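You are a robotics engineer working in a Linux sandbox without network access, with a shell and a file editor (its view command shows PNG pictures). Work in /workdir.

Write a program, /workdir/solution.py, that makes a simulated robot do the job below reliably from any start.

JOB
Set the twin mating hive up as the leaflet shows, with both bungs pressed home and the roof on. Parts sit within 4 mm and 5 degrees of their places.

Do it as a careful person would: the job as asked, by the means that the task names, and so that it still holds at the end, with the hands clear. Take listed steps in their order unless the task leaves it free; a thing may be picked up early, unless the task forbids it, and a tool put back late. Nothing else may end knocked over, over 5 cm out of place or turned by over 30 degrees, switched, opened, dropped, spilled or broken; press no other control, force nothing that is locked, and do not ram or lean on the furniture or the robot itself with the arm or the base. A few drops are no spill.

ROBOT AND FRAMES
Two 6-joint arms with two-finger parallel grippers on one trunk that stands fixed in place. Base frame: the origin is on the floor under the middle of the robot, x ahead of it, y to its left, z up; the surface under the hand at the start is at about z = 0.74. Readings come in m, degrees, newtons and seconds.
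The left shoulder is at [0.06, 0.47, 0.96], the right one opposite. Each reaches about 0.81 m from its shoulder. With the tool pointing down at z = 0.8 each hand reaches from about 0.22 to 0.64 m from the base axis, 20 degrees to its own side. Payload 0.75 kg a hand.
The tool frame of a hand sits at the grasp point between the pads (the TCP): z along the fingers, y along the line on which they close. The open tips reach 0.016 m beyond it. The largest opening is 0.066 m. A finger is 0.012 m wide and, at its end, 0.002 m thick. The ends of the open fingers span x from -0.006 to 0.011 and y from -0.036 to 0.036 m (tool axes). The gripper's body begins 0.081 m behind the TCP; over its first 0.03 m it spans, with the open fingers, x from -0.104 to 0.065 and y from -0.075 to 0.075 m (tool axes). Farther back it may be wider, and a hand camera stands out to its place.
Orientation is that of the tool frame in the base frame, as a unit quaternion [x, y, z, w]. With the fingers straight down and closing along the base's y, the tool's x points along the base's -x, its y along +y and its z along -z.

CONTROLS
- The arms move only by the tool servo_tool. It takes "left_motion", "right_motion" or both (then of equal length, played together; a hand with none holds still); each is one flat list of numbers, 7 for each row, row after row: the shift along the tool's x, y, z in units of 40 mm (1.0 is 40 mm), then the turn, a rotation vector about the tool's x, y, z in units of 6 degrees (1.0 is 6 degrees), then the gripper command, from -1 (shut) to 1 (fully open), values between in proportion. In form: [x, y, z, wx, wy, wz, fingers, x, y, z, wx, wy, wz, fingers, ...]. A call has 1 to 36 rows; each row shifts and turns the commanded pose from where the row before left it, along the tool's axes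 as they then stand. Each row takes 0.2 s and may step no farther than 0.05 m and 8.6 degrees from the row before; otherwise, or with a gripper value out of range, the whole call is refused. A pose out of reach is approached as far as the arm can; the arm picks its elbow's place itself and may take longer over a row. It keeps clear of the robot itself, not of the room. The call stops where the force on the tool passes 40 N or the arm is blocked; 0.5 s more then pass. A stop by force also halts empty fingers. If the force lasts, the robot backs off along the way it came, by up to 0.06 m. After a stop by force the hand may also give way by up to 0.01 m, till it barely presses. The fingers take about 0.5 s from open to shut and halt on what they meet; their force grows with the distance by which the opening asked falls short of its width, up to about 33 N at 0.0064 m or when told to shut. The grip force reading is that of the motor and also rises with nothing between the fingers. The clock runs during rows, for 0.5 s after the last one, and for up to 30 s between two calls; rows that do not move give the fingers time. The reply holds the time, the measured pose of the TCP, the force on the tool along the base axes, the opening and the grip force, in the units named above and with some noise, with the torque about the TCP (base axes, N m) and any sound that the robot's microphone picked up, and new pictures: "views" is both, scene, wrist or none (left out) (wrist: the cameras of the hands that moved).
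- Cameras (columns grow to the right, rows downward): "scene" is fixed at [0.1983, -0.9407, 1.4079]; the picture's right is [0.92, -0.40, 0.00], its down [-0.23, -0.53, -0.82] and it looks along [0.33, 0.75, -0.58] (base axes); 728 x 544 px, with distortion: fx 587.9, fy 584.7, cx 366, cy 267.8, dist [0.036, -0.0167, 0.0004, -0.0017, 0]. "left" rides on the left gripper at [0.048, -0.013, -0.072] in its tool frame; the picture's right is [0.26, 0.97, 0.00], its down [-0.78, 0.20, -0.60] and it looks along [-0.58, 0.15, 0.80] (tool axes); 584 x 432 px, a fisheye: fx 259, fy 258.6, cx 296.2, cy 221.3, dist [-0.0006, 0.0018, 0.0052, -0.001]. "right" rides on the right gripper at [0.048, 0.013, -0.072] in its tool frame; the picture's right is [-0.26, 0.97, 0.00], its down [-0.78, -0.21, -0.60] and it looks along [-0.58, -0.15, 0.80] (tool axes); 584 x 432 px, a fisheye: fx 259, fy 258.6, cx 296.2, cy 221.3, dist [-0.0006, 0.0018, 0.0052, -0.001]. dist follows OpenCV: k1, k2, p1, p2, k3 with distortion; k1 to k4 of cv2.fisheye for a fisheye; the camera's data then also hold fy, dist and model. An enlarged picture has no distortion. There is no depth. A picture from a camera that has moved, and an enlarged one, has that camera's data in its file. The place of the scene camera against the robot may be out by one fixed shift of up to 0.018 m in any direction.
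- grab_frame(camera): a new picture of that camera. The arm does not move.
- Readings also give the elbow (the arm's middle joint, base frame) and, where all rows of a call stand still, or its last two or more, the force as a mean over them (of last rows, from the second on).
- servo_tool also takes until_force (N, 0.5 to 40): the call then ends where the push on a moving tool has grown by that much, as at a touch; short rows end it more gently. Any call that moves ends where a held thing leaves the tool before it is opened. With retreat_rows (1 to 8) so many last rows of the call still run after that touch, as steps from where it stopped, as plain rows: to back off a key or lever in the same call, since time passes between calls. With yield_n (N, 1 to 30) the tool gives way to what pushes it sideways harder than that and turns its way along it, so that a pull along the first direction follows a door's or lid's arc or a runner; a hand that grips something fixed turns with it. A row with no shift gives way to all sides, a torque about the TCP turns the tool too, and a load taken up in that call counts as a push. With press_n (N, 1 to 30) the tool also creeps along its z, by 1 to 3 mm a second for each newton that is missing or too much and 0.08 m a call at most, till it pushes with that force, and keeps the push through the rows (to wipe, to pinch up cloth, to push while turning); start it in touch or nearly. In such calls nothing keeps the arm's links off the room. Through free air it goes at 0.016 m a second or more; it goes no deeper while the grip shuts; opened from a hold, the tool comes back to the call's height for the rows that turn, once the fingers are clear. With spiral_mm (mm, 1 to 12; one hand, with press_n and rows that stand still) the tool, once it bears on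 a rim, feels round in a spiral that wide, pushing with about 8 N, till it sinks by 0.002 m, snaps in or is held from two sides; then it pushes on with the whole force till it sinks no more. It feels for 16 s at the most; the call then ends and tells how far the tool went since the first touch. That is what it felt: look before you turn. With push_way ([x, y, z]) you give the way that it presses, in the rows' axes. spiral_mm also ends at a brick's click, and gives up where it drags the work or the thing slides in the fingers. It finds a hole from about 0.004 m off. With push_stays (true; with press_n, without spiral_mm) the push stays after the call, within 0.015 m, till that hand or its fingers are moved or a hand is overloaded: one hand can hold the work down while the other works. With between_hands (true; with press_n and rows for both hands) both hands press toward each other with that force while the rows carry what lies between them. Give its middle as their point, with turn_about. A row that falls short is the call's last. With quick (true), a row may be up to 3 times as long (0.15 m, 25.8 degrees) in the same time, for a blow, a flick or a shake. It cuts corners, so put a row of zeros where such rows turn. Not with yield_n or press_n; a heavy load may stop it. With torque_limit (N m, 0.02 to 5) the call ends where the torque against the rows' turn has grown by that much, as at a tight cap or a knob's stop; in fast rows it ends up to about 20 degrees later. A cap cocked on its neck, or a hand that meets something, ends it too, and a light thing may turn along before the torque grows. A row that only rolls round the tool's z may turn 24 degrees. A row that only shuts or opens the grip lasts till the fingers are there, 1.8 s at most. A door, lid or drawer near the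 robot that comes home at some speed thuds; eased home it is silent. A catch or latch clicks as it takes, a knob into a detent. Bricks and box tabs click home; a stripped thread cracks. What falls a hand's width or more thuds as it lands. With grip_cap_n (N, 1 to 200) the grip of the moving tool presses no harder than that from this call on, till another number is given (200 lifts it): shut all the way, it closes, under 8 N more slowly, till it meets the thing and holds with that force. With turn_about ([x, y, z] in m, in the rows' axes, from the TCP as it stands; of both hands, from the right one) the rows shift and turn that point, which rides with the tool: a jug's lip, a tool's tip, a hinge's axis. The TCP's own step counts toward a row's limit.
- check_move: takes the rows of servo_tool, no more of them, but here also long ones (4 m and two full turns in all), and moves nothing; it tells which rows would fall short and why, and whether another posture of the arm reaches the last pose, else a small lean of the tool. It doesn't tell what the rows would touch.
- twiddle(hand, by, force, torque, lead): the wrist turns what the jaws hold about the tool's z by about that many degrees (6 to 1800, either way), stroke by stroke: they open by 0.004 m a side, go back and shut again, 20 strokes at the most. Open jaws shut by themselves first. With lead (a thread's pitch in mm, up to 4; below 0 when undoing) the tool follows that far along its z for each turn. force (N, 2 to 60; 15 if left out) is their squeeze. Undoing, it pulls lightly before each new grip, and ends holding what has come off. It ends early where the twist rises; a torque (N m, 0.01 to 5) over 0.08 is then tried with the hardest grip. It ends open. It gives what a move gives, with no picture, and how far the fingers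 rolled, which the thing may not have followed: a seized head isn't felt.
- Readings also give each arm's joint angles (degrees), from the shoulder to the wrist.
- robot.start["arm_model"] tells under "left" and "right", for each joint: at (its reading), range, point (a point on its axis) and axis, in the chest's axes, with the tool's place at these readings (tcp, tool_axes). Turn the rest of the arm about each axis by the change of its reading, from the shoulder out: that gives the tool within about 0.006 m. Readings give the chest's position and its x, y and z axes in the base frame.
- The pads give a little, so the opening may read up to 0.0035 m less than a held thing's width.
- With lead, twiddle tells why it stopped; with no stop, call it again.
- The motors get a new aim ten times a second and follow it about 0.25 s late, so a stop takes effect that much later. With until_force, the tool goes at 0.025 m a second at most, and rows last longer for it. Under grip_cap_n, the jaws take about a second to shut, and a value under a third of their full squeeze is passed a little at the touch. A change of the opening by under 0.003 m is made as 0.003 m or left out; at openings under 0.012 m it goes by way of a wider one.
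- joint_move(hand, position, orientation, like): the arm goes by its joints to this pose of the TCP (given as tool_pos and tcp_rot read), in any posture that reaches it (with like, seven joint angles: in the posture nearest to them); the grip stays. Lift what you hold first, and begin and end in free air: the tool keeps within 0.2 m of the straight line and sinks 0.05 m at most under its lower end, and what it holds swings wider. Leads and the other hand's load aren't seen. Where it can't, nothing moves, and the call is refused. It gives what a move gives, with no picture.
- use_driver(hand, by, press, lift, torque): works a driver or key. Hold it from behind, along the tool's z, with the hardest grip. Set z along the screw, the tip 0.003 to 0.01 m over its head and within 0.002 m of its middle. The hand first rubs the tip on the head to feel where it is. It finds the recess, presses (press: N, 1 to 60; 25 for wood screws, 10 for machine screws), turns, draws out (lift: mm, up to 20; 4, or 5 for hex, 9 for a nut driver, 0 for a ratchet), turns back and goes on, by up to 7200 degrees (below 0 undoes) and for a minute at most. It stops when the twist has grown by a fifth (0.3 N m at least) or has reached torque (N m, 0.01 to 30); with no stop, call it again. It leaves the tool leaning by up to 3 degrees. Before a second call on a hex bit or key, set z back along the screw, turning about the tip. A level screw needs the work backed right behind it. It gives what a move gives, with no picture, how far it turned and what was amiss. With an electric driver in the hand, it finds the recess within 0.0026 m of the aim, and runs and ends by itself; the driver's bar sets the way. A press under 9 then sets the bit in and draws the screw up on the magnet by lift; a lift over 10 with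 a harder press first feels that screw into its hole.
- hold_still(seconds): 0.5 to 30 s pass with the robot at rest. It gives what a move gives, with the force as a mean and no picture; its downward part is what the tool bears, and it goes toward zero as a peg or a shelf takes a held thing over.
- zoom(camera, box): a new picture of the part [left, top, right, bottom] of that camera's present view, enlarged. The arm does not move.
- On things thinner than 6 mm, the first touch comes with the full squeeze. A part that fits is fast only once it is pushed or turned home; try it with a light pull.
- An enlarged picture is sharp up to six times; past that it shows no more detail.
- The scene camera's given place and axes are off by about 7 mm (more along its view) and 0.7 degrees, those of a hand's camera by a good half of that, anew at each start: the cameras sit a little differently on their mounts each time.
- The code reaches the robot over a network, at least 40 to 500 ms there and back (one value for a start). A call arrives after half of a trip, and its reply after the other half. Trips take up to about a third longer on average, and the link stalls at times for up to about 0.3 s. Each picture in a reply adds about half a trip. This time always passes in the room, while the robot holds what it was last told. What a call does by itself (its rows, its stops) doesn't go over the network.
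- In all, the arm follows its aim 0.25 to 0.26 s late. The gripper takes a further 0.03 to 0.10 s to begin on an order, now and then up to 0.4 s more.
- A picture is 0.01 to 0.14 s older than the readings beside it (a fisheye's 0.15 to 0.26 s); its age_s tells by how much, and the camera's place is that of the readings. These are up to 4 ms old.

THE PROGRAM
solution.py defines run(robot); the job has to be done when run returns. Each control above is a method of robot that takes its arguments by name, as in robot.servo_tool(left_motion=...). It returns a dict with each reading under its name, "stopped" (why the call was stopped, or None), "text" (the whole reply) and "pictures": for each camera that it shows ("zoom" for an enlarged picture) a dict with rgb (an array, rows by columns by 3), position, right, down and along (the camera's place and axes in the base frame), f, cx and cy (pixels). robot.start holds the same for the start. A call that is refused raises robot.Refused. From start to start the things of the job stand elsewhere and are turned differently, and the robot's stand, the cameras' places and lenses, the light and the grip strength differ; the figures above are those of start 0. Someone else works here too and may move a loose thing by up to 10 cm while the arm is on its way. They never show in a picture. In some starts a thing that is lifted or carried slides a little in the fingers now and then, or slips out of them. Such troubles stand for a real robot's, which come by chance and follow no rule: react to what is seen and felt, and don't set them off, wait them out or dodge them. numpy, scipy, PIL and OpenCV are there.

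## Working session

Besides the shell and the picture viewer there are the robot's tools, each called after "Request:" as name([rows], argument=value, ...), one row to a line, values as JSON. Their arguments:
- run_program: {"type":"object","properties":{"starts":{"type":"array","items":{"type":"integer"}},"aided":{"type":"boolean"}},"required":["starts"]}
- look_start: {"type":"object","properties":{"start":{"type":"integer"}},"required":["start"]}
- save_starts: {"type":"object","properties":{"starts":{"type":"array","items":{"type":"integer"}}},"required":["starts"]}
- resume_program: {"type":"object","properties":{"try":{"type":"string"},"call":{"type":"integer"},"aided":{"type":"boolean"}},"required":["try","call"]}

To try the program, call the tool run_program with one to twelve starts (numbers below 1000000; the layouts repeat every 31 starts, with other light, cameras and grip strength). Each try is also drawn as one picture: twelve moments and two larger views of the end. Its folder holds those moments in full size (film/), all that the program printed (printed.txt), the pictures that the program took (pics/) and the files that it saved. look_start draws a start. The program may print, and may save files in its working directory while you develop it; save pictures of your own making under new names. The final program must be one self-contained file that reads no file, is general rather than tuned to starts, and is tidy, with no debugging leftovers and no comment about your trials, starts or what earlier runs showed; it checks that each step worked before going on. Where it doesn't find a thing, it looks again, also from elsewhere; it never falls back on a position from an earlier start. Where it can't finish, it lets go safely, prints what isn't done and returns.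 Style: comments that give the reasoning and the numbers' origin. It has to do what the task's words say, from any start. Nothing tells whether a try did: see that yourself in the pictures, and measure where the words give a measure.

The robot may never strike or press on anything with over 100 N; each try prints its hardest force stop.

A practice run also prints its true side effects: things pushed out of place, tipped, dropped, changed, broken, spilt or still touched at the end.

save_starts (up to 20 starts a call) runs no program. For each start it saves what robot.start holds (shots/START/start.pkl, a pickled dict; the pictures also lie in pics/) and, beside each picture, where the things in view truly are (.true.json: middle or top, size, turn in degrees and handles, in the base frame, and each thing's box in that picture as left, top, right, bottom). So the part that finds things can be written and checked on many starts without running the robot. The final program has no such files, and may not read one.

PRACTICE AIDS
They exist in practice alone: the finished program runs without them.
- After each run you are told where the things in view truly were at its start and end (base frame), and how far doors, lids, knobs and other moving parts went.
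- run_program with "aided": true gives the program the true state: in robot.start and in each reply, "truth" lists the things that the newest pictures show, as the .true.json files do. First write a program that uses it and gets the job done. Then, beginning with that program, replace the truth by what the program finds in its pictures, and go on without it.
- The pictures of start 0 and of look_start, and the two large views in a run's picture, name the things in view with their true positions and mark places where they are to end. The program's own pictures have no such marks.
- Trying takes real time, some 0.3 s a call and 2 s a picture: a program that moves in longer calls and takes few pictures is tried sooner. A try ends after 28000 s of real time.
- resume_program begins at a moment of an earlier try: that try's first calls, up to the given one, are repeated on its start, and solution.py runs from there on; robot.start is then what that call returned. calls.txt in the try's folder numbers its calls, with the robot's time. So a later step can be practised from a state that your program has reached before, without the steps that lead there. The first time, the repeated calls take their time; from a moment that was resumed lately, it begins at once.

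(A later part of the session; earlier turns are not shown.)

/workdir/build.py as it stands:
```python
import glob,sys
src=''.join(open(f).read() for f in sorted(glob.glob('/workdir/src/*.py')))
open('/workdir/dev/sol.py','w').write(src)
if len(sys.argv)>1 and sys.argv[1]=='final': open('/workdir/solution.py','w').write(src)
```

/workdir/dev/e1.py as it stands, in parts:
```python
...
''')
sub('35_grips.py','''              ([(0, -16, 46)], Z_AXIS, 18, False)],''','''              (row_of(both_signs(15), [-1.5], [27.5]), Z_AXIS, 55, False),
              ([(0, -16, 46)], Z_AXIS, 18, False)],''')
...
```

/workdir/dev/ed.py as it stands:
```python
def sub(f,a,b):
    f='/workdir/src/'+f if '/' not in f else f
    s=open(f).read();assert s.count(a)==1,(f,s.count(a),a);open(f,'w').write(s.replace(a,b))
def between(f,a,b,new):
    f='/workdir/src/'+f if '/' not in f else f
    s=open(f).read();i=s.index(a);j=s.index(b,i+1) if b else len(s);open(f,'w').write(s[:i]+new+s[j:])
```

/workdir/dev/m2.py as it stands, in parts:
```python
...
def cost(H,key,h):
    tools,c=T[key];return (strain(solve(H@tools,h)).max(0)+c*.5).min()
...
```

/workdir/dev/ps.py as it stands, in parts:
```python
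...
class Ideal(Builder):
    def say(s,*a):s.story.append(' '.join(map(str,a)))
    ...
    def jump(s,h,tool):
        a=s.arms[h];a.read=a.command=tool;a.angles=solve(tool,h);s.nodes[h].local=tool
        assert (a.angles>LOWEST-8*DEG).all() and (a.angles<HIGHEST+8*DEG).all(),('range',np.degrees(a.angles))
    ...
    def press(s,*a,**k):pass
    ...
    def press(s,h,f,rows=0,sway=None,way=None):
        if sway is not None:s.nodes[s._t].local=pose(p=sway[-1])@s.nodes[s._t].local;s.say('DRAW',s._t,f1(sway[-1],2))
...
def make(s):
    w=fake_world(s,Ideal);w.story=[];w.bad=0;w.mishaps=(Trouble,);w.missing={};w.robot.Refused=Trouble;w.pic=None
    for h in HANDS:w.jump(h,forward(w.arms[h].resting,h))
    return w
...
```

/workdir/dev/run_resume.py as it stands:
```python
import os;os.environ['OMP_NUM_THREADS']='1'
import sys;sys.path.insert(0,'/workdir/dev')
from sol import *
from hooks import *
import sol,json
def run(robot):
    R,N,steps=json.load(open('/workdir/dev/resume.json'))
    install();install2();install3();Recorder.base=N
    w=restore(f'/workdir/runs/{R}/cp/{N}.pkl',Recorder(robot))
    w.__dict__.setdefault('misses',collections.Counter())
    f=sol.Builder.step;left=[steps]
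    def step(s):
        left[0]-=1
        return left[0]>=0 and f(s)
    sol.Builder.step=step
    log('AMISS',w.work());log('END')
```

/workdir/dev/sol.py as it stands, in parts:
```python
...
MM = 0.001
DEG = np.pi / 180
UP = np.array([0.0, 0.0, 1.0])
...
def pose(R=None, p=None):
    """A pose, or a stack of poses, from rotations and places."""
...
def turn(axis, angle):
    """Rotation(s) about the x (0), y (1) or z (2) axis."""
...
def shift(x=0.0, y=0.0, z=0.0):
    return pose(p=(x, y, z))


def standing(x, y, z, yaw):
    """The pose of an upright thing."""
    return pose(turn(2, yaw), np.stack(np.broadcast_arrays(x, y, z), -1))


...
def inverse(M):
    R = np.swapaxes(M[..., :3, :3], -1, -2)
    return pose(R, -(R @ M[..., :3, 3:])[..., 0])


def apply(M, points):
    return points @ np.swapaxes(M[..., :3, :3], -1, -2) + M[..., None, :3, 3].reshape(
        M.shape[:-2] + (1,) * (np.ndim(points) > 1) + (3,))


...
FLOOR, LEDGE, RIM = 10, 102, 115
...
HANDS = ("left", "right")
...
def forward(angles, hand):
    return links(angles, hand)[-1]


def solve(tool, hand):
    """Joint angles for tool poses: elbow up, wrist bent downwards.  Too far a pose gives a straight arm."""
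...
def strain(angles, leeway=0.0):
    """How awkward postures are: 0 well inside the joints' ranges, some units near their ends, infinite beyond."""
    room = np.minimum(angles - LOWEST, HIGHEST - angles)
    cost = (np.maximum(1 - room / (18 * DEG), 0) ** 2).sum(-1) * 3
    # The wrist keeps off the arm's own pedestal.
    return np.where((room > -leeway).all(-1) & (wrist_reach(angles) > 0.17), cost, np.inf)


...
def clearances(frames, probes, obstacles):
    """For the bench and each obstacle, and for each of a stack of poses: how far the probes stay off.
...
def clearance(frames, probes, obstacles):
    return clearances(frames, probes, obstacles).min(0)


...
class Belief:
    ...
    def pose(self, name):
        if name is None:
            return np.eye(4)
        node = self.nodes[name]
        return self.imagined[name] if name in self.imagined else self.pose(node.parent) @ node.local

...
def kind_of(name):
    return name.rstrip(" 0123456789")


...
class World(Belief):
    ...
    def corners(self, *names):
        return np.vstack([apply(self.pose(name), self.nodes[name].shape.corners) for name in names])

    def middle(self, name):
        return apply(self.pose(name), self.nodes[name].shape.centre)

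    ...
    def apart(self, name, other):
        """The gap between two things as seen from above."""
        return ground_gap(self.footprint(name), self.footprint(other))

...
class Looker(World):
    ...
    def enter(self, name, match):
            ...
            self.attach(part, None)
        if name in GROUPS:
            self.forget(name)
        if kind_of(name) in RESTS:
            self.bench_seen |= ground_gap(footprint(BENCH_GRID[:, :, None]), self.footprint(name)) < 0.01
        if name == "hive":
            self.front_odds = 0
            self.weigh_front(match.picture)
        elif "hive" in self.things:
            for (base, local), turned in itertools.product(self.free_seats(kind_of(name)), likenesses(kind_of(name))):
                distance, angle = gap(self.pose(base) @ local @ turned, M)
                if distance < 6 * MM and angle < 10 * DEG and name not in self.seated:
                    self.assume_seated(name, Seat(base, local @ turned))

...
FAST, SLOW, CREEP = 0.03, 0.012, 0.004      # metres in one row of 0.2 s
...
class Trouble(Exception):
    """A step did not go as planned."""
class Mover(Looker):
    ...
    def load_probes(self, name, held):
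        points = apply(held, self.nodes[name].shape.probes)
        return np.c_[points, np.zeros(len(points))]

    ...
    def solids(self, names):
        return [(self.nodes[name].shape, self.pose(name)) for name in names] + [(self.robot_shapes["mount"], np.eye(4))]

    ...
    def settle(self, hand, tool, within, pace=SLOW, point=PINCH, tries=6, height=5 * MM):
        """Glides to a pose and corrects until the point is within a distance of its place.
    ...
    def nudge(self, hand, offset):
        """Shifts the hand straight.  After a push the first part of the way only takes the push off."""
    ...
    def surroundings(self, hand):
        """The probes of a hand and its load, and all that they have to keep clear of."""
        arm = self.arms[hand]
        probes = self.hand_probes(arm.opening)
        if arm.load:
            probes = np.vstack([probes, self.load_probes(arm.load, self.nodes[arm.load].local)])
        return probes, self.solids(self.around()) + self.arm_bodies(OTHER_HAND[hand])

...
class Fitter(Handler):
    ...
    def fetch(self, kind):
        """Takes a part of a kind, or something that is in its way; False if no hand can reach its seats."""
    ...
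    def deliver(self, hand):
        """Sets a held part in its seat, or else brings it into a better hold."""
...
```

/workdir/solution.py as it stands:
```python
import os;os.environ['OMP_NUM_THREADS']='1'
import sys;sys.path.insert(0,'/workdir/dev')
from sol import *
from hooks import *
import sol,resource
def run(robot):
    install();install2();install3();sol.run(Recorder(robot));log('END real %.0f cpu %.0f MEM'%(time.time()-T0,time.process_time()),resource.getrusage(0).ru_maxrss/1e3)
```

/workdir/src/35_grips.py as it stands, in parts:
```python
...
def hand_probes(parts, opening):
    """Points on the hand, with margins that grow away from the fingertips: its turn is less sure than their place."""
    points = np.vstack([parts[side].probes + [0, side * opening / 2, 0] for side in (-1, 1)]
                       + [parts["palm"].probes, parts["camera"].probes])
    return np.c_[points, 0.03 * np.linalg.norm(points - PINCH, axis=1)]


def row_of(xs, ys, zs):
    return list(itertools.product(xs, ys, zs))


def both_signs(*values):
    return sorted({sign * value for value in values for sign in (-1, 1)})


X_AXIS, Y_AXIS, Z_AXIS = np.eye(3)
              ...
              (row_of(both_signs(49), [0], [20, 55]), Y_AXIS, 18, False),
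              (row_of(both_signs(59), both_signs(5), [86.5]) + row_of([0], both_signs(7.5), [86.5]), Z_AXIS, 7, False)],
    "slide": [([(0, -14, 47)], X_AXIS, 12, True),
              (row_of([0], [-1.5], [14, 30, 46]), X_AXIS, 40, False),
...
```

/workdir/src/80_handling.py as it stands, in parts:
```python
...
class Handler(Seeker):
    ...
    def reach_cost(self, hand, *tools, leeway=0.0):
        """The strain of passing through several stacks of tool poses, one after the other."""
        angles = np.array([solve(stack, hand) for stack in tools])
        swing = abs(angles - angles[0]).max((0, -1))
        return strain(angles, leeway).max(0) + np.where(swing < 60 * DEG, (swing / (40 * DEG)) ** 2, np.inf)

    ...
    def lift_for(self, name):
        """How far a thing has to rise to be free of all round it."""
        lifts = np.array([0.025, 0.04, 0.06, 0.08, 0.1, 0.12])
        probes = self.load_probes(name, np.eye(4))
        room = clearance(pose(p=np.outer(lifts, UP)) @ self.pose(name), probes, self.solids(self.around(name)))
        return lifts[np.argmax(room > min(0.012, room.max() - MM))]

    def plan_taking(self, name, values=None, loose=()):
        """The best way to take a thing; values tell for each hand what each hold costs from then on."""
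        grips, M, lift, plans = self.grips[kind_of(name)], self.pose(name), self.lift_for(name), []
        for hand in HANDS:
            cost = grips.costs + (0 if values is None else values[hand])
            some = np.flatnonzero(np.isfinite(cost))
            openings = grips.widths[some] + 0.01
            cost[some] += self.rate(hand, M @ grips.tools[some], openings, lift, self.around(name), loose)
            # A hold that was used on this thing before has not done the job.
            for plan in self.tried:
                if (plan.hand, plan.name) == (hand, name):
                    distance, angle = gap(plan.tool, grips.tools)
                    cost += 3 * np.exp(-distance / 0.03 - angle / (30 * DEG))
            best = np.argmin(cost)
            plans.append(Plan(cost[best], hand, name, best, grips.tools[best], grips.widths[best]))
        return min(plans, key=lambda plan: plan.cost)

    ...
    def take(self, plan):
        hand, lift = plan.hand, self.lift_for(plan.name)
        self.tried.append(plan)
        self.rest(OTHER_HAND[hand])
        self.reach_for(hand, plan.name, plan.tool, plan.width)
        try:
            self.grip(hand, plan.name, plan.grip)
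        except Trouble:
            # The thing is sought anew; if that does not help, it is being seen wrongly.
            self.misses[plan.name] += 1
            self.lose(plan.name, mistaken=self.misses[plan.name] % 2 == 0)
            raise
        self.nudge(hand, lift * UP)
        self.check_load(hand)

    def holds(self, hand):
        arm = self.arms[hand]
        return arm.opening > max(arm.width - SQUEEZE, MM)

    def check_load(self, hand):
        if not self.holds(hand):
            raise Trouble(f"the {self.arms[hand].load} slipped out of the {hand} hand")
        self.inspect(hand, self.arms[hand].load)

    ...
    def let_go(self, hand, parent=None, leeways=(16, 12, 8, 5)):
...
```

```bash
cd /workdir && cat src/10_geometry.py | sed -n 1,91p && grep -n "lift_for" src/*
```

```text
# ---------------------------------------------------------------------------------------------
# Rigid motions.  A pose is a 4 x 4 matrix; a small motion is (shift, rotation vector).
# ---------------------------------------------------------------------------------------------

MM = 0.001
DEG = np.pi / 180
UP = np.array([0.0, 0.0, 1.0])


def unit(v):
    v = np.asarray(v, float)
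    return v / np.maximum(np.linalg.norm(v, axis=-1, keepdims=True), 1e-12)


def pose(R=None, p=None):
    """A pose, or a stack of poses, from rotations and places."""
    R = np.eye(3) if R is None else np.asarray(R, float)
    p = np.zeros(3) if p is None else np.asarray(p, float)
    M = np.zeros(np.broadcast_shapes(R.shape[:-2], p.shape[:-1]) + (4, 4))
    M[..., :3, :3], M[..., :3, 3], M[..., 3, 3] = R, p, 1
    return M


def turn(axis, angle):
    """Rotation(s) about the x (0), y (1) or z (2) axis."""
    c, s = np.cos(angle), np.sin(angle)
    R = np.zeros(np.shape(angle) + (3, 3))
    i, j = (axis + 1) % 3, (axis + 2) % 3
    R[..., axis, axis], R[..., i, i], R[..., j, j], R[..., i, j], R[..., j, i] = 1, c, c, -s, s
    return R


def shift(x=0.0, y=0.0, z=0.0):
    return pose(p=(x, y, z))


def standing(x, y, z, yaw):
    """The pose of an upright thing."""
    return pose(turn(2, yaw), np.stack(np.broadcast_arrays(x, y, z), -1))


HALF_TURN = standing(0, 0, 0, np.pi)


def yaw_of(M):
    return np.arctan2(M[..., 1, 0], M[..., 0, 0])


def inverse(M):
    R = np.swapaxes(M[..., :3, :3], -1, -2)
    return pose(R, -(R @ M[..., :3, 3:])[..., 0])


def apply(M, points):
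    return points @ np.swapaxes(M[..., :3, :3], -1, -2) + M[..., None, :3, 3].reshape(
        M.shape[:-2] + (1,) * (np.ndim(points) > 1) + (3,))


def motion(d):
    """The pose that a shift and a rotation vector describe."""
    d = np.asarray(d, float)
    return pose(Rotation.from_rotvec(d[..., 3:]).as_matrix(), d[..., :3])


def difference(A, B):
    """The motion, in A's own axes, that takes A to B."""
    D = inverse(A) @ B
    return np.concatenate([D[..., :3, 3], Rotation.from_matrix(D[..., :3, :3]).as_rotvec()], -1)


def gap(A, B):
    """Distance and angle between two poses."""
    d = difference(A, B)
    return np.linalg.norm(d[..., :3], axis=-1), np.linalg.norm(d[..., 3:], axis=-1)


def blend(A, B, fractions):
    """Poses on the straight way from A to B."""
    return A @ motion(np.outer(fractions, difference(A, B)))


def skew(v):
    return np.cross(np.eye(3), v)


def adjoint(M):
    """Turns a small motion in M's own axes into the same motion in the base frame."""
    R = M[:3, :3]
    return np.block([[R, skew(M[:3, 3]) @ R], [np.zeros((3, 3)), R]])
src/80_handling.py:64:    def lift_for(self, name):
src/80_handling.py:73:        grips, M, lift, plans = self.grips[kind_of(name)], self.pose(name), self.lift_for(name), []
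src/80_handling.py:172:        hand, lift = plan.hand, self.lift_for(plan.name)
src/88_siting.py:20:        return grips.costs + self.rate(hand, tools, grips.widths + 0.01, self.lift_for(name), names)
src/90_job.py:89:                    self.nudge(hand, UP * (self.lift_for(arm.load) if "hive" in self.things else RIM * MM))
```

```bash
cd /workdir && cat > /tmp/e4.py <<'EOF'
import sys;sys.path.insert(0,'/workdir/dev')
from ed import *
sub('35_grips.py','''              (row_of(both_signs(59), both_signs(5), [86.5]) + row_of([0], both_signs(7.5), [86.5]), Z_AXIS, 7, False)],
''','''              (row_of(both_signs(49), both_signs(6), [22, 45, 66]), X_AXIS, 6, False),
              (row_of(both_signs(0, 30), both_signs(5), [3]), Z_AXIS, 6, False),
              (row_of(both_signs(59), both_signs(5), [86.5]) + row_of([0], both_signs(7.5), [86.5]), Z_AXIS, 7, False)],
''')
between('80_handling.py','''    def lift_for(self, name):
''','''        probes = self.load_probes(name, np.eye(4))
''','''    def depth_in_rack(self, name):
        """How far the foot of a thing in the rack lies below the top of its rails; 0 for any other thing."""
        if "rack" not in self.things or self.apart(name, "rack") > -0.005:
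            return 0
        return max(self.corners("rack")[:, 2].max() - self.corners(name)[:, 2].min(), 0)

    def room_past_rails(self, tools, probes):
        """The least clearance from the rack on the way straight up from each of some poses."""
        rises = pose(p=np.outer(np.arange(0, 0.11, 0.01), UP))
        return clearances(rises[:, None] @ tools, probes, self.solids(["rack"]))[1].min(0)

    def lift_for(self, name):
        """How far a thing has to rise to be free of all round it."""
        lifts = np.array([0.025, 0.04, 0.06, 0.08, 0.1, 0.12])
        lifts = lifts[lifts >= min(self.depth_in_rack(name), lifts[-1])]
''')
sub('80_handling.py','''            # A hold that was used on this thing before''','''            if self.depth_in_rack(name):
                # The hand must neither reach under a rail nor shut on one.
                some = np.flatnonzero(np.isfinite(cost))
                room = self.room_past_rails(M @ grips.tools[some], self.hand_probes(0))
                cost[some] += np.where(room > 4 * MM, (np.maximum(0.02 - room, 0) / (8 * MM)) ** 2, np.inf)
            # A hold that was used on this thing before''')
sub('80_handling.py','''        hand, lift = plan.hand, self.lift_for(plan.name)
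''','''        hand = plan.hand
''')
sub('80_handling.py','''        self.nudge(hand, lift * UP)
        self.check_load(hand)
''','''        self.lift_out(hand)
        self.check_load(hand)

    def lift_out(self, hand):
        """Lifts a held thing free of all round it."""
        name, probes = self.arms[hand].load, self.surroundings(hand)[0]
        if self.depth_in_rack(name) and self.room_past_rails(self.pose(hand)[None], probes) < -2 * MM:
            self.clear_rails(hand, name)
        self.nudge(hand, self.lift_for(name) * UP)

    def clear_rails(self, hand, name):
        """Shifts and turns a thing that fell into the rack until no rail is over it; failing that, a part of the way."""
        self.nudge(hand, 0.012 * UP)
        self.check_load(hand)
        about, (probes, solids) = pose(p=self.middle(name)), self.surroundings(hand)
        moves = self.rng.normal(0, (0.03, 0.03, 40 * DEG), (5000, 3))
        x, y, yaw = np.multiply.outer(np.linspace(0, 1, 6), moves).transpose(2, 0, 1)
        ways = about @ standing(x, y, 0, yaw) @ inverse(about) @ self.pose(hand)
        over = self.room_past_rails(ways[-1], self.load_probes(name, self.nodes[name].local))
        ways = ways[:, np.argsort(np.linalg.norm(moves / (1, 1, 20), axis=1) / 20 - np.minimum(over, 8 * MM))[:200]]
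        rooms = np.vstack([clearance(ways, probes, solids), self.room_past_rails(ways[-1], probes)])
        costs = ((np.maximum(8 * MM - rooms, 0) / (3 * MM)) ** 2).sum(0) + strain(solve(ways[-1], hand), 3 * DEG)
        best = np.argmin(costs)
        free = np.cumsum(rooms[1:, best] < -2 * MM) == 0
        self.settle(hand, ways[free[:-1].sum(), best], 2 * MM, CREEP, apply(inverse(self.pose(hand)), about[:3, 3]))
        if not free.all():
            self.press(hand, 2)
            self.let_go(hand)
            raise Trouble(f"the {name} is caught in the rack")
        self.check_load(hand)
''')
sub('90_job.py','''                    self.nudge(hand, UP * (self.lift_for(arm.load) if "hive" in self.things else RIM * MM))
''','''                    if "hive" in self.things:
                        self.lift_out(hand)
                    else:
                        self.nudge(hand, RIM * MM * UP)
''')
EOF
python /tmp/e4.py && python build.py && cd dev && cat > t53.py <<'EOF'
"""frames lying flat in the rack: ideal execution"""
from ps import *
import ps
st=int(sys.argv[1]);N=int(sys.argv[2]);t=time.time();w=make(st);print('setup',time.time()-t,len(w.grips['frame'].tools))
rng=np.random.default_rng(st)
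for k in list(w.things):
    if kind_of(k) in('cover','feeder','slide','bung','roof') or k in('frame 2','frame 3','frame 4'):w.things.remove(k)
w.nodes['hive'].local=standing(.44,-.02,.74,-100*DEG);w.sited=True
n='frame 1';sh=w.shapes['frame'];R0=w.pose('rack')
for i in range(N):
    while True:
        yaw=rng.uniform(35,145)*DEG+rng.choice([0,np.pi]);R=turn(2,yaw)@turn(0,88.5*DEG);c=rng.normal(size=3)*[.025,.03,0]
        M=R0@pose(R,c-R@sh.centre);M[2,3]+=.748-apply(M,sh.hull)[:,2].min()
        if clearance(shift(z=.005)@M,w.load_probes(n,np.eye(4)),w.solids(['rack']))>.003:break
    for h in HANDS:w.arms[h].load=None;w.jump(h,forward(w.arms[h].resting,h))
    w.nodes[n].parent=None;w.nodes[n].local=M;w.story=[];w.tried=[];w.seated={};t=time.time()
    for k in range(8):
        try:
            holder=next((h for h in HANDS if w.arms[h].load),None)
            w.deliver(holder) if holder else w.fetch('frame')
        except Trouble as e:w.say('!',str(e)[:22])
        if w.seated:break
    print('ok ' if w.seated else 'BAD',f'{np.degrees(yaw):.0f}',f1(c[:2]*1000,0),'%.0fs'%(time.time()-t),' '.join(w.story)[:170],flush=True)
EOF
(timeout 500 python t53.py 0 10 > /tmp/a 2>&1 & timeout 500 python t53.py 5 10 > /tmp/b 2>&1 & wait); cat /tmp/a /tmp/b
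```

```text
setup 1.7719871997833252 1198
ok  285 (16 3) 6s L:frame1[13] pass set63/0
ok  135 (33 28) 5s L:frame1[13] pass set59/45
ok  295 (-18 -16) 20s t8 DRAW frame 1 (-0.03 0.07 0.00) L:frame1[11] pass set83/30
ok  106 (23 3) 5s L:frame1[14] pass set59/45
ok  143 (6 -30) 17s t16 DRAW frame 1 (-0.02 0.08 0.00) L:frame1[15] pass set76/38
ok  230 (14 6) 19s t3 DRAW frame 1 (-0.03 0.07 0.00) L:frame1[10] pass set74/15
ok  250 (34 23) 5s L:frame1[13] pass set83/23
ok  122 (-30 -0) 8s L:frame1[14] ! the frame 1 is caught  L:frame1[11] pass set76/38
ok  252 (11 21) 5s L:frame1[12] pass set79/22
BAD 41 (-11 -35) 23s L:frame1[14] ! the frame 1 is caught  L:frame1[12] ! the frame 1 is caught  L:frame1[13] ! the frame 1 is caught  L:frame1[13] ! the frame 1 is caught  L:frame1[12] ! the
setup 1.4651658535003662 1198
ok  124 (-6 13) 6s L:frame1[13] pass set59/45
ok  145 (-31 -29) 5s L:frame1[14] pass set69/7
ok  314 (-43 -3) 5s L:frame1[14] pass set83/30
ok  289 (-18 17) 5s L:frame1[13] pass set75/37
BAD 42 (10 25) 25s L:frame1[14] ! the left arm cannot re pass ! the left arm finds no  pass ! the left arm finds no  pass ! the left arm finds no  pass ! the left arm finds no  pass ! the l
ok  313 (-4 -39) 5s L:frame1[14] pass set63/0
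ok  270 (-8 -31) 3s L:frame1[13] pass set83/30
ok  124 (6 -33) 5s L:frame1[14] pass set76/38
ok  91 (-50 -7) 5s L:frame1[13] pass set76/38
ok  224 (-30 22) 5s L:frame1[13] pass set75/38
```

```bash
cd /workdir && cat > /tmp/e5.py <<'EOF'
import sys;sys.path.insert(0,'/workdir/dev')
from ed import *
between('80_handling.py','''    def lift_out(self, hand):
''','''    def holds(self, hand):
''','''    def under_rail(self, name, poses):
        """How far a thing in the rack reaches under a rail; the rails lie from 56 to 68 mm off the rack's middle."""
        across = abs(apply(inverse(self.pose("rack")) @ poses, self.nodes[name].shape.hull)[..., 0])
        return np.minimum(across.max(-1) - 56 * MM, 68 * MM - across.min(-1))

    def lift_out(self, hand):
        """Lifts a held thing free of all round it."""
        name, probes = self.arms[hand].load, self.surroundings(hand)[0]
        if self.depth_in_rack(name) > 0.05 and self.room_past_rails(self.pose(hand)[None], probes) < -2 * MM:
            self.clear_rails(hand, name)
        self.nudge(hand, self.lift_for(name) * UP)

    def clear_rails(self, hand, name):
        """Shifts and turns a thing that fell into the rack from under the rails, as far as this hold allows."""
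        self.nudge(hand, 0.012 * UP)
        self.check_load(hand)
        about, spreads = pose(p=self.middle(name)), (0.025, 0.025, 30 * DEG)
        moves = self.rng.normal(size=(5000, 3))
        x, y, yaw = np.multiply.outer(np.linspace(0.2, 1, 5), moves * spreads).transpose(2, 0, 1)
        ways = about @ standing(x, y, 0, yaw) @ inverse(about) @ self.pose(hand)
        costs = np.maximum(self.under_rail(name, ways[-1] @ self.nodes[name].local) / MM + 8, 0)
        costs += np.linalg.norm(moves, axis=1) + self.reach_cost(hand, ways[-1], shift(z=0.12) @ ways[-1])
        # Testing the way takes long, so the worse ends are only sampled.
        some = np.argsort(costs)[np.unique(np.geomspace(1, 2500, 900).astype(int))]
        rooms = np.minimum(clearance(ways[:, some], *self.surroundings(hand)).min(0),
                           self.room_past_rails(ways[-1, some], self.hand_probes(self.arms[hand].width)))
        best = some[np.argmin(costs[some] + (np.maximum(6 * MM - rooms, 0) / (1.5 * MM)) ** 2)]
        self.settle(hand, ways[-1, best], 2 * MM, CREEP, apply(inverse(self.pose(hand)), self.middle(name)))
        self.check_load(hand)
        if self.under_rail(name, self.pose(name)) > 0:
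            self.press(hand, 2, rows=10)
            self.let_go(hand)
            raise Trouble(f"the {name} is caught in the rack")

''')
EOF
python /tmp/e5.py && python build.py && cd dev && (timeout 500 python t53.py 0 16 > /tmp/a 2>&1 & timeout 500 python t53.py 5 16 > /tmp/b 2>&1 & wait); cat /tmp/a /tmp/b
```

```text
setup 1.721362829208374 1198
ok  285 (16 3) 5s L:frame1[13] pass set63/0
ok  135 (33 28) 4s L:frame1[13] pass set59/45
ok  295 (-18 -16) 20s t8 DRAW frame 1 (-0.03 0.07 0.00) L:frame1[11] pass set83/30
ok  106 (23 3) 4s L:frame1[14] pass set59/45
ok  143 (6 -30) 17s t16 DRAW frame 1 (-0.02 0.08 0.00) L:frame1[15] pass set76/38
ok  230 (14 6) 17s t3 DRAW frame 1 (-0.03 0.07 0.00) L:frame1[10] pass set74/15
ok  250 (34 23) 6s L:frame1[13] ! the frame 1 is caught  L:frame1[11] pass set75/38
ok  122 (-30 -0) 11s L:frame1[14] ! the frame 1 is caught  L:frame1[11] ! the frame 1 is caught  L:frame1[12] ! the frame 1 is caught  L:frame1[13] pass set83/23
ok  252 (11 21) 4s L:frame1[12] pass set75/38
ok  41 (-11 -35) 4s L:frame1[14] pass set59/45
ok  75 (-55 2) 6s L:frame1[13] ! the frame 1 is caught  L:frame1[11] pass set81/22
ok  266 (1 60) 3s L:frame1[10] pass set79/22
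ok  121 (-27 -38) 18s t10 DRAW frame 1 (-0.01 0.08 0.00) L:frame1[11] pass set69/7
ok  48 (32 -23) 11s L:frame1[17] ! the frame 1 is caught  L:frame1[10] ! the frame 1 is caught  L:frame1[11] ! the frame 1 is caught  L:frame1[11] ! the frame 1 is caught  L:frame1[12] pass 
ok  37 (-11 -22) 12s L:frame1[14] ! the frame 1 is caught  L:frame1[10] ! the frame 1 is caught  L:frame1[10] ! the frame 1 is caught  L:frame1[11] ! the frame 1 is caught  L:frame1[12] pass 
ok  322 (4 -18) 12s L:frame1[16] ! the frame 1 is caught  L:frame1[11] ! the frame 1 is caught  L:frame1[10] ! the frame 1 is caught  L:frame1[11] ! the frame 1 is caught  L:frame1[12] pass 
setup 1.6797187328338623 1198
ok  124 (-6 13) 7s L:frame1[13] ! the frame 1 is caught  L:frame1[10] pass set69/7
ok  145 (-31 -29) 4s L:frame1[14] pass set69/7
ok  314 (-43 -3) 4s L:frame1[14] pass set59/45
ok  289 (-18 17) 4s L:frame1[13] pass set75/37
ok  42 (10 25) 6s L:frame1[14] ! the frame 1 is caught  L:frame1[11] pass set83/30
ok  313 (-4 -39) 9s L:frame1[14] ! the frame 1 is caught  L:frame1[12] ! the frame 1 is caught  L:frame1[10] pass set75/38
ok  270 (-8 -31) 3s L:frame1[13] pass set83/30
ok  124 (6 -33) 4s L:frame1[14] pass set76/38
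ok  91 (-50 -7) 4s L:frame1[13] pass set76/38
ok  224 (-30 22) 4s L:frame1[13] pass set83/30
ok  79 (36 17) 12s L:frame1[12] ! the frame 1 is caught  L:frame1[11] ! the frame 1 is caught  L:frame1[10] ! the frame 1 is caught  L:frame1[10] ! the frame 1 is caught  L:frame1[11] pass 
ok  289 (21 25) 4s L:frame1[13] pass set74/15
ok  286 (-10 6) 4s L:frame1[13] pass set79/22
ok  123 (-9 -5) 4s L:frame1[14] pass set76/38
ok  295 (24 -11) 4s L:frame1[13] pass set79/23
ok  70 (-8 -0) 4s L:frame1[13] pass set69/7
```

```bash
cd /workdir && cat > /tmp/e6.py <<'EOF'
import sys;sys.path.insert(0,'/workdir/dev')
from ed import *
sub('80_handling.py','''        costs = np.maximum(self.under_rail(name, ways[-1] @ self.nodes[name].local) / MM + 8, 0)
''','''        costs = np.interp(self.under_rail(name, ways[-1] @ self.nodes[name].local) / MM, (-8, 0, 60), (0, 24, 54))
''')
EOF
python /tmp/e6.py && python build.py && cd dev && sed -i "s/        except Trouble as e:w.say('!',str(e)\[:22\])/        except Trouble as e:w.say('!',str(e)[12:22]);w.nodes[n].local[2,3]+=.748-apply(w.pose(n),sh.hull)[:,2].min()/" t53.py && (timeout 500 python t53.py 0 16 > /tmp/a 2>&1 & timeout 500 python t53.py 5 16 > /tmp/b 2>&1 & wait); cat /tmp/a /tmp/b | grep -E "BAD|!"
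```

```text
ok  250 (34 23) 6s L:frame1[13] ! is caught  L:frame1[12] pass set75/38
BAD 122 (-30 -0) 19s L:frame1[14] ! is caught  L:frame1[13] ! is caught  L:frame1[16] ! is caught  L:frame1[18] ! is caught  L:frame1[19] ! is caught  L:frame1[21] ! is caught  L:frame1[21] !
ok  75 (-55 2) 8s L:frame1[13] ! is caught  L:frame1[13] ! is caught  L:frame1[14] pass set76/38
ok  121 (-27 -38) 20s t6 DRAW frame 1 (-0.00 0.08 0.00) L:frame1[11] ! is caught  L:frame1[13] pass set80/52
ok  48 (32 -23) 6s L:frame1[17] ! is caught  L:frame1[11] pass set69/7
ok  322 (4 -18) 13s L:frame1[16] ! is caught  L:frame1[12] ! is caught  L:frame1[15] ! is caught  L:frame1[17] ! is caught  L:frame1[12] pass set83/30
ok  124 (-6 13) 7s L:frame1[13] ! is caught  L:frame1[11] pass set69/7
ok  42 (10 25) 6s L:frame1[14] ! is caught  L:frame1[14] pass set74/15
ok  313 (-4 -39) 20s L:frame1[14] ! is caught  L:frame1[17] ! is caught  t0 DRAW frame 1 (-0.03 0.07 0.00) L:frame1[14] pass set59/45
BAD 79 (36 17) 19s L:frame1[12] ! is caught  L:frame1[13] ! is caught  L:frame1[13] ! is caught  L:frame1[14] ! is caught  L:frame1[15] ! is caught  L:frame1[15] ! is caught  L:frame1[16] !
```

```bash
cd /workdir && echo '["036_start1028",456,7]' > dev/resume.json && cp dev/run_resume.py solution.py
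```

```text
(no output)
```

Request:
resume_program(try="036_start1028", call=456)

```text
start 1028: the program ran to its end; ended at 1267 s after 83 calls; force stops 0; side effects: mh guard0 is still touched; picture: runs/037_start1028/film.png
truly, at the start (base frame, m): twin mating hive middle [0.55, 0.007, 0.797], turned -90.0 degrees; divider middle [0.405, 0.352, 0.8], turned 0.0 degrees; mini frame middle [0.58, 0.357, 0.799], turned 0.0 degrees; mini frame middle [0.58, 0.309, 0.799], turned 0.0 degrees; mini frame middle [0.58, 0.261, 0.799], turned 0.0 degrees; mini frame middle [0.58, 0.213, 0.799], turned 0.0 degrees; mini feeder middle [0.296, 0.273, 0.78], turned -89.0 degrees; queen guard slide middle [0.341, -0.289, 0.744], turned -170.0 degrees; inner cover middle [0.36, 0.114, 0.752], turned -1.0 degrees; mini feeder middle [0.485, 0.494, 0.78], turned 152.0 degrees; queen guard slide middle [0.706, -0.117, 0.744], turned -23.0 degrees; inner cover middle [0.375, -0.052, 0.752], turned -4.0 degrees; mating hive roof middle [0.462, -0.411, 0.775], turned -1.0 degrees; cork bung middle [0.304, -0.175, 0.749], turned -13.0 degrees; cork bung middle [0.485, -0.194, 0.749], turned -157.0 degrees
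truly, at the end (base frame, m): twin mating hive middle [0.43, 0.06, 0.797], turned -2.0 degrees; divider middle [0.431, 0.069, 0.802], turned 88.0 degrees; mini frame middle [0.455, 0.068, 0.804], turned -92.0 degrees; mini frame middle [0.407, 0.072, 0.804], turned -92.0 degrees; mini frame middle [0.372, 0.072, 0.804], turned -93.0 degrees; mini frame middle [0.489, 0.067, 0.804], turned -92.0 degrees; mini feeder middle [0.527, 0.066, 0.809], turned 88.0 degrees; queen guard slide middle [0.341, -0.137, 1.082], turned -11.0 degrees; inner cover middle [0.68, 0.503, 0.752], turned -100.0 degrees; mini feeder middle [0.335, 0.073, 0.809], turned 88.0 degrees; queen guard slide middle [0.706, -0.117, 0.744], turned -23.0 degrees; inner cover middle [0.73, -0.47, 0.752], turned -27.0 degrees; mating hive roof middle [0.462, -0.411, 0.775], turned -1.0 degrees; cork bung middle [0.304, -0.175, 0.749], turned -13.0 degrees; cork bung middle [0.485, -0.194, 0.749], turned -157.0 degrees; comb section middle [0.369, 1.022, 0.794], turned -89.0 degrees
```

```bash
cd /workdir/dev && ./hl 037_start1028 | cut -c1-900; grep -vE "track|find|CHECKPOINT" ../runs/037_start1028/log.txt | head -50 | cut -c1-130
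```

```text
037_start1028 #1L:frame4 pass #12R:frame4 set OK. #41R:slide2 pass #55L:slide2 pass #70R:slide2 END
REACH #1 left frame 4 pinch(-49 6 45) w6 tilt5 
  travel #3 left miss(2.0 -4.7 11.4) 0.7 q(-22 41 70 -1 62 146) F(-1 1 1) w20.8
    glide #5 miss(0.8 0.4 0.0) 0.2 F(1 -1 2)
    glide #7 miss(-0.9 0.5 -0.5) 0.4 F(-5 2 2)
 GRIP #8 frame 4 q(-22 47 72 0 54 145) F(-3 1 3) w4.8
   nudge left (0 0 120)
    glide #9 miss(-1.0 0.6 -3.7) 0.3 F(3 -2 -3)
PASS from left
  travel #11 left miss(-2.1 0.2 7.1) 0.2 q(-59 29 70 -37 43 52) F(3 -6 -1) w4.8
REACH #12 right frame 4 pinch(38 0 87) w22 tilt46 
  travel #15 right miss(-0.2 1.0 -0.0) 0.6 q(21 24 68 46 99 21) F(-3 -1 -1) w48.0
    glide #17 miss(-0.2 -0.9 1.5) 0.6 F(7 3 1)
    glide #19 miss(-1.0 -0.0 0.5) 0.2 F(6 2 0)
 GRIP #20 frame 4 q(26 22 77 46 91 19) F(6 2 2) w20.8
    glide #22 miss(0.2 -0.6 -3.0) 0.5 F(3 -6 0)
    glide #23 miss(0.7 -1.9 0.6) 0.2 F(5 -6 -0)
  travel #25 left miss(1.6 2.0 8.3) 0.6 q(45 -20 108 -4 59 1) F(2 3 1) w21.8
SET right frame 4 (24 0 19) t=1132
  travel #26 right miss(-1.7 -0.8 10.3) 0.4 q(45 43 46 22 69 136) F(-5 -5 -2) w20.8
  watch #27 frame 4 off(-2.6 -1.6 117.3)(-0.1 0.4 0.3) sd(0. TRUE 
    glide #28 miss(0.5 0.6 0.8) 0.1 F(1 -0 1)
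  watch #30 frame 4 off(0.9 0.3 22.4)(-0.2 -0.5 -0.1) sd(0.3 TRUE 
    glide #31 miss(0.4 -1.5 -1.5) 0.2 F(-1 -1 1)
    glide #32 miss(-0.3 0.7 0.7) 0.3 F(-0 1 2)
    glide #33 miss(-0.4 0.1 -0.8) 0.3 F(-2 -1 2)
  watch #35 frame 4 off(-0.3 0.3 3.7)(0.2 0.2 0.2) sd(0.3 0. TRUE 
 LETGO #35 q(45 48 59 26 52 128) F(-2 -1 2) w20.8
    glide #37 miss(-2.7 0.0 -2.6) 0.7 F(1 1 -2)
    glide #38 miss(1.3 0.1 -3.1) 0.5 F(7 6 -2)
  (before check off(-0.3 0.3 3.7)(0.2 0.2 0.2) sd(1.5 1.
   vote #39 right frame 4 1 s0.91/2.35 n284 s0.99/2.79 n252 s0.96/2.71 n257
   vote #40 scene frame 4 1 s1.00/2.74 n121 s1.00/2.74 n121 s1.00/2.75 n121
 CHECK #40 frame 4 off(-0.6 1.2 -0.3)(-0.1 0.4 0.1) sd(0.5 0.5 0.3)(0.3 0.2 0.1) TRUE 
REACH #41 right slide 2 pinch(0 -2 46) w40 tilt42 
  travel #44 right miss(-1.0 -2.0 5.1) 0.6 q(56 36 98 -27 80 -27) F(1 2 0) w65.8
    glide #46 miss(1.4 1.3 2.8) 0.2 F(1 1 1)
    glide #48 miss(0.5 -0.2 -1.3) 0.7 F(2 3 -3)
    glide #49 miss(-1.0 0.7 -0.2) 0.4 F(0 0 2)
 GRIP #50 slide 2 q(53 39 104 -30 71 -25) F(1 3 3) w38.8
   nudge right (0 0 60)
    glide #51 miss(1.1 -0.0 -0.4) 0.5 F(2 1 -4)
PASS from right
  travel #54 right miss(1.6 -2.7 11.3) 0.5 q(50 15 70 1 66 133) F(3 2 -0) w38.8
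REACH #55 left slide 2 pinch(0 -2 14) w40 tilt105 
  travel #57 left miss(-1.0 -0.5 6.3) 0.4 q(-35 31 102 -130 74 -15) F(-1 2 1) w66.0
    glide #59 miss(-0.1 1.1 -0.9) 0.2 F(-4 2 1)
    glide #61 miss(-0.4 0.5 1.6) 0.3 F(-5 4 1)
 GRIP #62 slide 2 q(-40 34 93 -133 67 -17) F(-1 2 1) w38.8
    glide #64 miss(0.0 0.5 -6.5) 0.7 F(2 2 -2)
    glide #65 miss(1.4 1.7 -1.0) 0.2 F(2 2 -1)
```

```bash
cd /workdir && cat dev/run_full.py dev/run_short.py; grep -h "left the tool" runs/03[0-6]*/log.txt | grep STOP | cut -c1-60; sed -n 1,60p src/62_search.py | head -5
```

```text
import os;os.environ['OMP_NUM_THREADS']='1'
import sys;sys.path.insert(0,'/workdir/dev')
from sol import *
from hooks import *
import sol,resource
def run(robot):
    install();install2();install3();sol.run(Recorder(robot));log('END real %.0f cpu %.0f MEM'%(time.time()-T0,time.process_time()),resource.getrusage(0).ru_maxrss/1e3)
import os;os.environ['OMP_NUM_THREADS']='1'
import sys;sys.path.insert(0,'/workdir/dev')
from sol import *
from hooks import *
import sol,resource
def run(robot):
    for k in('divider','feeder','frame'):sol.SEATS.pop(k)
    install();install2();install3();sol.run(Recorder(robot));log('END real %.0f cpu %.0f MEM'%(time.time()-T0,time.process_time()),resource.getrusage(0).ru_maxrss/1e3)
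  STOP #128 stopped in row 6 (right hand): the held thing le
  STOP #282 stopped in row 5 (left hand): the held thing lef
  STOP #65 stopped in row 6 (left hand): the held thing left
  STOP #462 stopped in row 5 (left hand): the held thing lef
  STOP #157 stopped in row 8 (left hand): the held thing lef
  STOP #565 stopped in row 11 (left hand): the held thing le
  STOP #628 stopped in row 6 (right hand): the held thing le
  STOP #365 stopped in row 26 (left hand): the held thing le
  STOP #131 stopped in row 8 (left hand): the held thing lef
  STOP #191 stopped in row 7 (left hand): the held thing lef
  STOP #69 stopped in row 6 (left hand): the held thing left
  STOP #408 stopped in row 11 (left hand): the held thing le
  STOP #532 stopped in row 12 (left hand): the held thing le


# ---------------------------------------------------------------------------------------------
# Finding a thing whose place is unknown: poses are proposed where its colours show and no known
# thing explains them, and the best few are put to the test of the edges.
```

```bash
cd /workdir && cat src/62_search.py
```

```text
# ---------------------------------------------------------------------------------------------
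# Finding a thing whose place is unknown: poses are proposed where its colours show and no known
# thing explains them, and the best few are put to the test of the edges.
# ---------------------------------------------------------------------------------------------

# The labels that a kind's pixels mostly get, and those that they may get, lit or in shade.
MAIN_COLOURS = {"hive": (GREEN,), "roof": (SLATE,), "leaflet": (WHITE,), "flask": (BLUE,), "cover": (WOOD,),
                "feeder": (WHITE,), "slide": (YELLOW,), "bung": (CORK,), "frame": (WOOD, WAX), "full rack": (WOOD, WAX),
                **dict.fromkeys(("divider", "standing divider", "rack", "divider stand", "slide stand"), (BROWN, CORK))}
MORE_COLOURS = {"hive": (WOOD, BROWN), "roof": (GREEN, WOOD, BROWN, CORK, WHITE), "leaflet": (SLATE, GREEN, WOOD, DARK),
                "flask": (DARK,), "cover": (BROWN, CORK), "feeder": (SLATE, DARK), "slide": (WAX,), "bung": (BROWN,),
                **dict.fromkeys(("frame", "full rack"), (BROWN, CORK, YELLOW))}
COLOURS = {kind: main + MORE_COLOURS.get(kind, (WOOD,)) for kind, main in MAIN_COLOURS.items()}
EXPLAINED = BLUE + 1


def level_spread(M, along_mm, up_mm, tip_deg, yaw_deg):
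    """A covariance in a thing's own axes from spreads along and across the bench."""
    R = np.kron(np.eye(2), M[:3, :3])
    return R.T @ spread([along_mm, along_mm, up_mm], [tip_deg, tip_deg, yaw_deg]) @ R


class Search:
    """Looks through one picture for things that the world does not hold yet."""

    def __init__(self, world, picture):
        self.world, self.picture = world, picture
        self.labels = paint_labels(cv2.GaussianBlur(picture.rgb, (0, 0), 0.8), world.bench[picture.camera])

    def map_bench(self):
        """Notes where on the bench's plane its colour shows."""
        view = self.world.pose(f"{self.picture.camera} camera")
        seen = apply(inverse(view), BENCH_GRID.reshape(-1, 3))
        pixels = self.picture.project(seen)
        shown = np.flatnonzero(self.picture.inside(pixels) & (seen[:, 2] > 0.05))
        columns, rows = np.rint(pixels[shown]).astype(int).T
        found = np.zeros(BENCH_GRID.shape[:2], np.uint8)
        found.flat[shown] = cv2.medianBlur((self.labels == BENCH).astype(np.uint8), 5)[rows, columns]
        self.world.bench_seen |= cv2.morphologyEx(found, cv2.MORPH_OPEN, np.ones((3, 3), np.uint8)) > 0

    def unexplained(self, view):
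        labels = self.labels.copy()
        for name in self.world.things:
            if name in self.world.seated and "hive" in self.world.missing:
                continue
            seen = inverse(view) @ self.world.pose(name)
            mask = np.zeros(labels.shape, np.uint8)
            for corners, _ in self.world.nodes[name].shape.pieces:
                points = apply(seen, corners * MM)
                if points[:, 2].min() > 0.02:
                    cv2.fillConvexPoly(mask, cv2.convexHull(np.rint(self.picture.project(points)).astype(np.int32)), 1)
            mask = cv2.dilate(mask, np.ones((5, 5), np.uint8))
            labels[(mask > 0) & np.isin(labels, COLOURS[kind_of(name)])] = EXPLAINED
        return np.pad(labels, 1, constant_values=EXPLAINED)

    def propose(self, kind, count, any_side=False, height=0.0):
        """Poses at which the thing's silhouette is filled with its colours and ringed by others.

        It stands upright, or lies on any side; with a height it leans or lies on something up to so high.
        """
        picture, rng, shape = self.picture, self.world.rng, self.world.shapes[kind]
        view = self.world.pose(f"{picture.camera} camera")
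        labels = self.unexplained(view)
        low, high = self.world.bench_span(SURE_BENCH) + (shape.high - shape.low).min() / 3 * np.array([[1], [-1]])
        inner_score, outer_score = np.full(EXPLAINED + 1, -1.0), np.full(EXPLAINED + 1, 0.3)
        inner_score[[DARK, EXPLAINED]], outer_score[[BENCH, DARK, EXPLAINED]] = -0.1, (0.6, 0.1, 0.2)
        main, inner = list(MAIN_COLOURS[kind]), shape.samples
        inner_score[list(COLOURS[kind])], outer_score[main] = 0.6, -0.6
        inner_score[main] = 1
        angles = np.arange(12) * np.pi / 6
        ways = np.stack([np.cos(angles), np.sin(angles)], 1)

        def label_at(pixels):
            x, y = np.clip(np.rint(pixels).astype(int) + 1, 0, picture.size + 1).T
            return labels[y, x].T

        def rate(poses):
            seen = inverse(view) @ poses
            hull = picture.project(apply(seen, shape.hull))
            rim = np.take_along_axis(hull, (hull @ ways.T).argmax(1)[..., None], 1)
            step = (2 + 0.004 * picture.f / np.maximum(seen[:, 2, 3], 0.03))[:, None, None]
            between = (rim + np.roll(rim, 1, 1) + step * (ways + np.roll(ways, 1, 0))) / 2
            ring = np.concatenate([rim + step * ways, between], 1)
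            spots = apply(poses, shape.centre[None])[:, 0, :2]
            off_bench = np.maximum(np.maximum(low - spots, spots - high), 0).sum(1)
            return (inner_score[label_at(picture.project(apply(seen, inner)))].mean(1)
                    + outer_score[label_at(ring)].mean(1) - 20 * off_bench)

        def rested(R, lift):
            return TABLE_Z + lift - (R[:, 2] @ shape.hull.T).min(1)

        patches = cv2.erode(np.isin(labels, main).astype(np.uint8), np.ones((2, 2), np.uint8))
        rows, columns = np.nonzero(patches)
        if not len(rows):
            return []
        # Small patches get more than their share of seeds, so that a big one cannot crowd them out.
        crowd = cv2.blur(patches.astype(np.float32), (41, 41))[rows, columns] ** -0.7
        tries = 12000
        seeds = rng.choice(len(rows), tries, p=crowd / crowd.sum())
        rays = picture.rays(np.stack([columns[seeds], rows[seeds]], 1) - 1.0) @ view[:3, :3].T
        yaws = rng.uniform(-np.pi, np.pi, tries) / (8 if kind == "leaflet" else 1)      # the leaflet faces its reader
        R, lift, wobble = turn(2, yaws), height * rng.uniform(0, 1, tries) ** 2, 0.3 * bool(height)
        if any_side:
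            R = Rotation.from_rotvec(rng.normal(size=(tries, 3)) * wobble).as_matrix() @ R
            R = R @ shape.rests[rng.choice(len(shape.rests), tries, p=shape.rest_odds)]
        spot = (R @ inner[rng.choice(len(inner), tries), :, None])[..., 0]
        place = view[:3, 3] + rays * ((rested(R, lift) + spot[:, 2] - view[2, 3]) / rays[:, 2])[:, None] - spot
        good = (rays[:, 2] < 0) & ((place[:, :2] > low - shape.radius) & (place[:, :2] < high + shape.radius)).all(1)
        poses, lift = pose(R, place)[good], lift[good]
        if not len(poses):
            return []
        rating = rate(poses)
        # The best seeds go on, but only so many from one place.
        best, taken = [], collections.Counter()
        for i in np.argsort(-rating)[:3000]:
            cell = tuple(poses[i, :2, 3] // shape.radius)
            taken[cell] += 1
            if taken[cell] <= (60 if any_side else 12) and len(best) < 200:
                best.append(i)
        poses, lift, rating = poses[best], lift[best], rating[best]
        for scale in np.geomspace(1, 0.15, 40):
            turns = rng.normal(size=(len(poses), 3)) * scale * [wobble, wobble, 0.3 - shape.radius * 0.8]
            R = Rotation.from_rotvec(turns).as_matrix() @ poses[:, :3, :3]
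            place = apply(poses, shape.centre) - R @ shape.centre
            place += rng.normal(size=(len(poses), 3)) * scale * shape.radius / 7
            place[:, 2] = rested(R, lift)
            trial = rate(pose(R, place))
            poses[trial > rating], rating = pose(R, place)[trial > rating], np.maximum(trial, rating)
        chosen = []
        for i in np.argsort(-rating):
            if rating[i] > max(0.3, rating.max() - 0.45) and len(chosen) < count and all(
                    not self.world.alike(kind, poses[i], other) for other in chosen):
                chosen.append(poses[i])
        return chosen

    def test(self, kind, M, doubts, tumbled):
        """The match near a guess with doubts in height, tilt and turn; its merit tells how likely it is the thing."""
        world, camera, shape = self.world, f"{self.picture.camera} camera", self.world.shapes[kind]
        # Whatever is in the hive has gone along with it.
        with world.imagining({"hive": M} if kind == "hive" else {}):
            view, others = world.pose(camera), world.bodies()
        # Along the bench the guess itself is the doubt; in height and tilt the camera's is, too.
        H = level_spread(M, 0, 1 / MM, 1 / DEG, 0) @ adjoint(inverse(M)) @ world.slope(camera)
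        cov = level_spread(M, 3 + 35 * shape.radius, *doubts) + H @ world.cov @ H.T
        match = Match(self.picture, shape, inverse(view) @ M, cov, view, others, world.rng, tries=40)
        match.found, match.merit = view @ match.seen, -np.inf
        known = any(np.linalg.norm(world.middle(name) - apply(match.found, shape.centre)) < 0.012
                    for name in world.things if kind_of(name) == kind)
        # Each time that a pose has proved wrong, it needs a score higher by one.
        strikes = sum(world.alike(kind, wrong, match.found) for other, wrong in world.phantoms if other == kind)
        if match.count >= 20 and not known and (not strikes or match.score > strikes):
            match.filled = np.isin(match.face_labels(world.bench[self.picture.camera]), COLOURS[kind]).mean()
            match.credible = world.lying_odds(shape, match.found) if tumbled else 1
            # A pose that hides most of the thing behind others fits too easily, so more edge points count for more.
            match.merit = match.score + np.log(match.count) / 2 + 2 * match.filled + match.credible - strikes
        return match

    def find(self, kind, tumbled, hints, places):
        """The best matches, best first.

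        tumbled: it may lie any way up, and up to so high over the bench.  hints are rough guesses;
        places are exact ones, made for the thing, and so are likelier than any other pose.
        """
        upright = (0.2, 0.1, 7)
        if tumbled:
            guesses = [(M, (3, 5, 7)) for M in hints] + [(M, (1, 2, 12)) for M in self.propose(kind, 10, True)]
            guesses += [(M, (3 + tumbled / MM / 2, 12, 12)) for M in self.propose(kind, 10, True, tumbled)]
        else:
            guesses = [(M, upright) for M in (*hints, *self.propose(kind, 8))]
        matches = sorted((self.test(kind, M, doubts, tumbled) for M, doubts in guesses), key=lambda match: -match.merit)
        # Turned half round, a thing keeps much of its outline.
        pivot = pose(p=self.world.shapes[kind].centre * [1, 0, 1])
        for match, axis in itertools.product(matches[:2], range(3) if tumbled else [2] * (kind == "hive")):
            flipped = match.found @ pivot @ pose(turn(axis, np.pi)) @ inverse(pivot)
            matches.append(self.test(kind, flipped, (6, 5, 7) if tumbled else upright, tumbled))
        for M in places:
            matches.append(self.test(kind, M, (0.5, 1, 1.5), tumbled))
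            matches[-1].merit += self.world.alike(kind, M, matches[-1].found)
        return sorted((match for match in matches if np.isfinite(match.merit)), key=lambda match: -match.merit)
```

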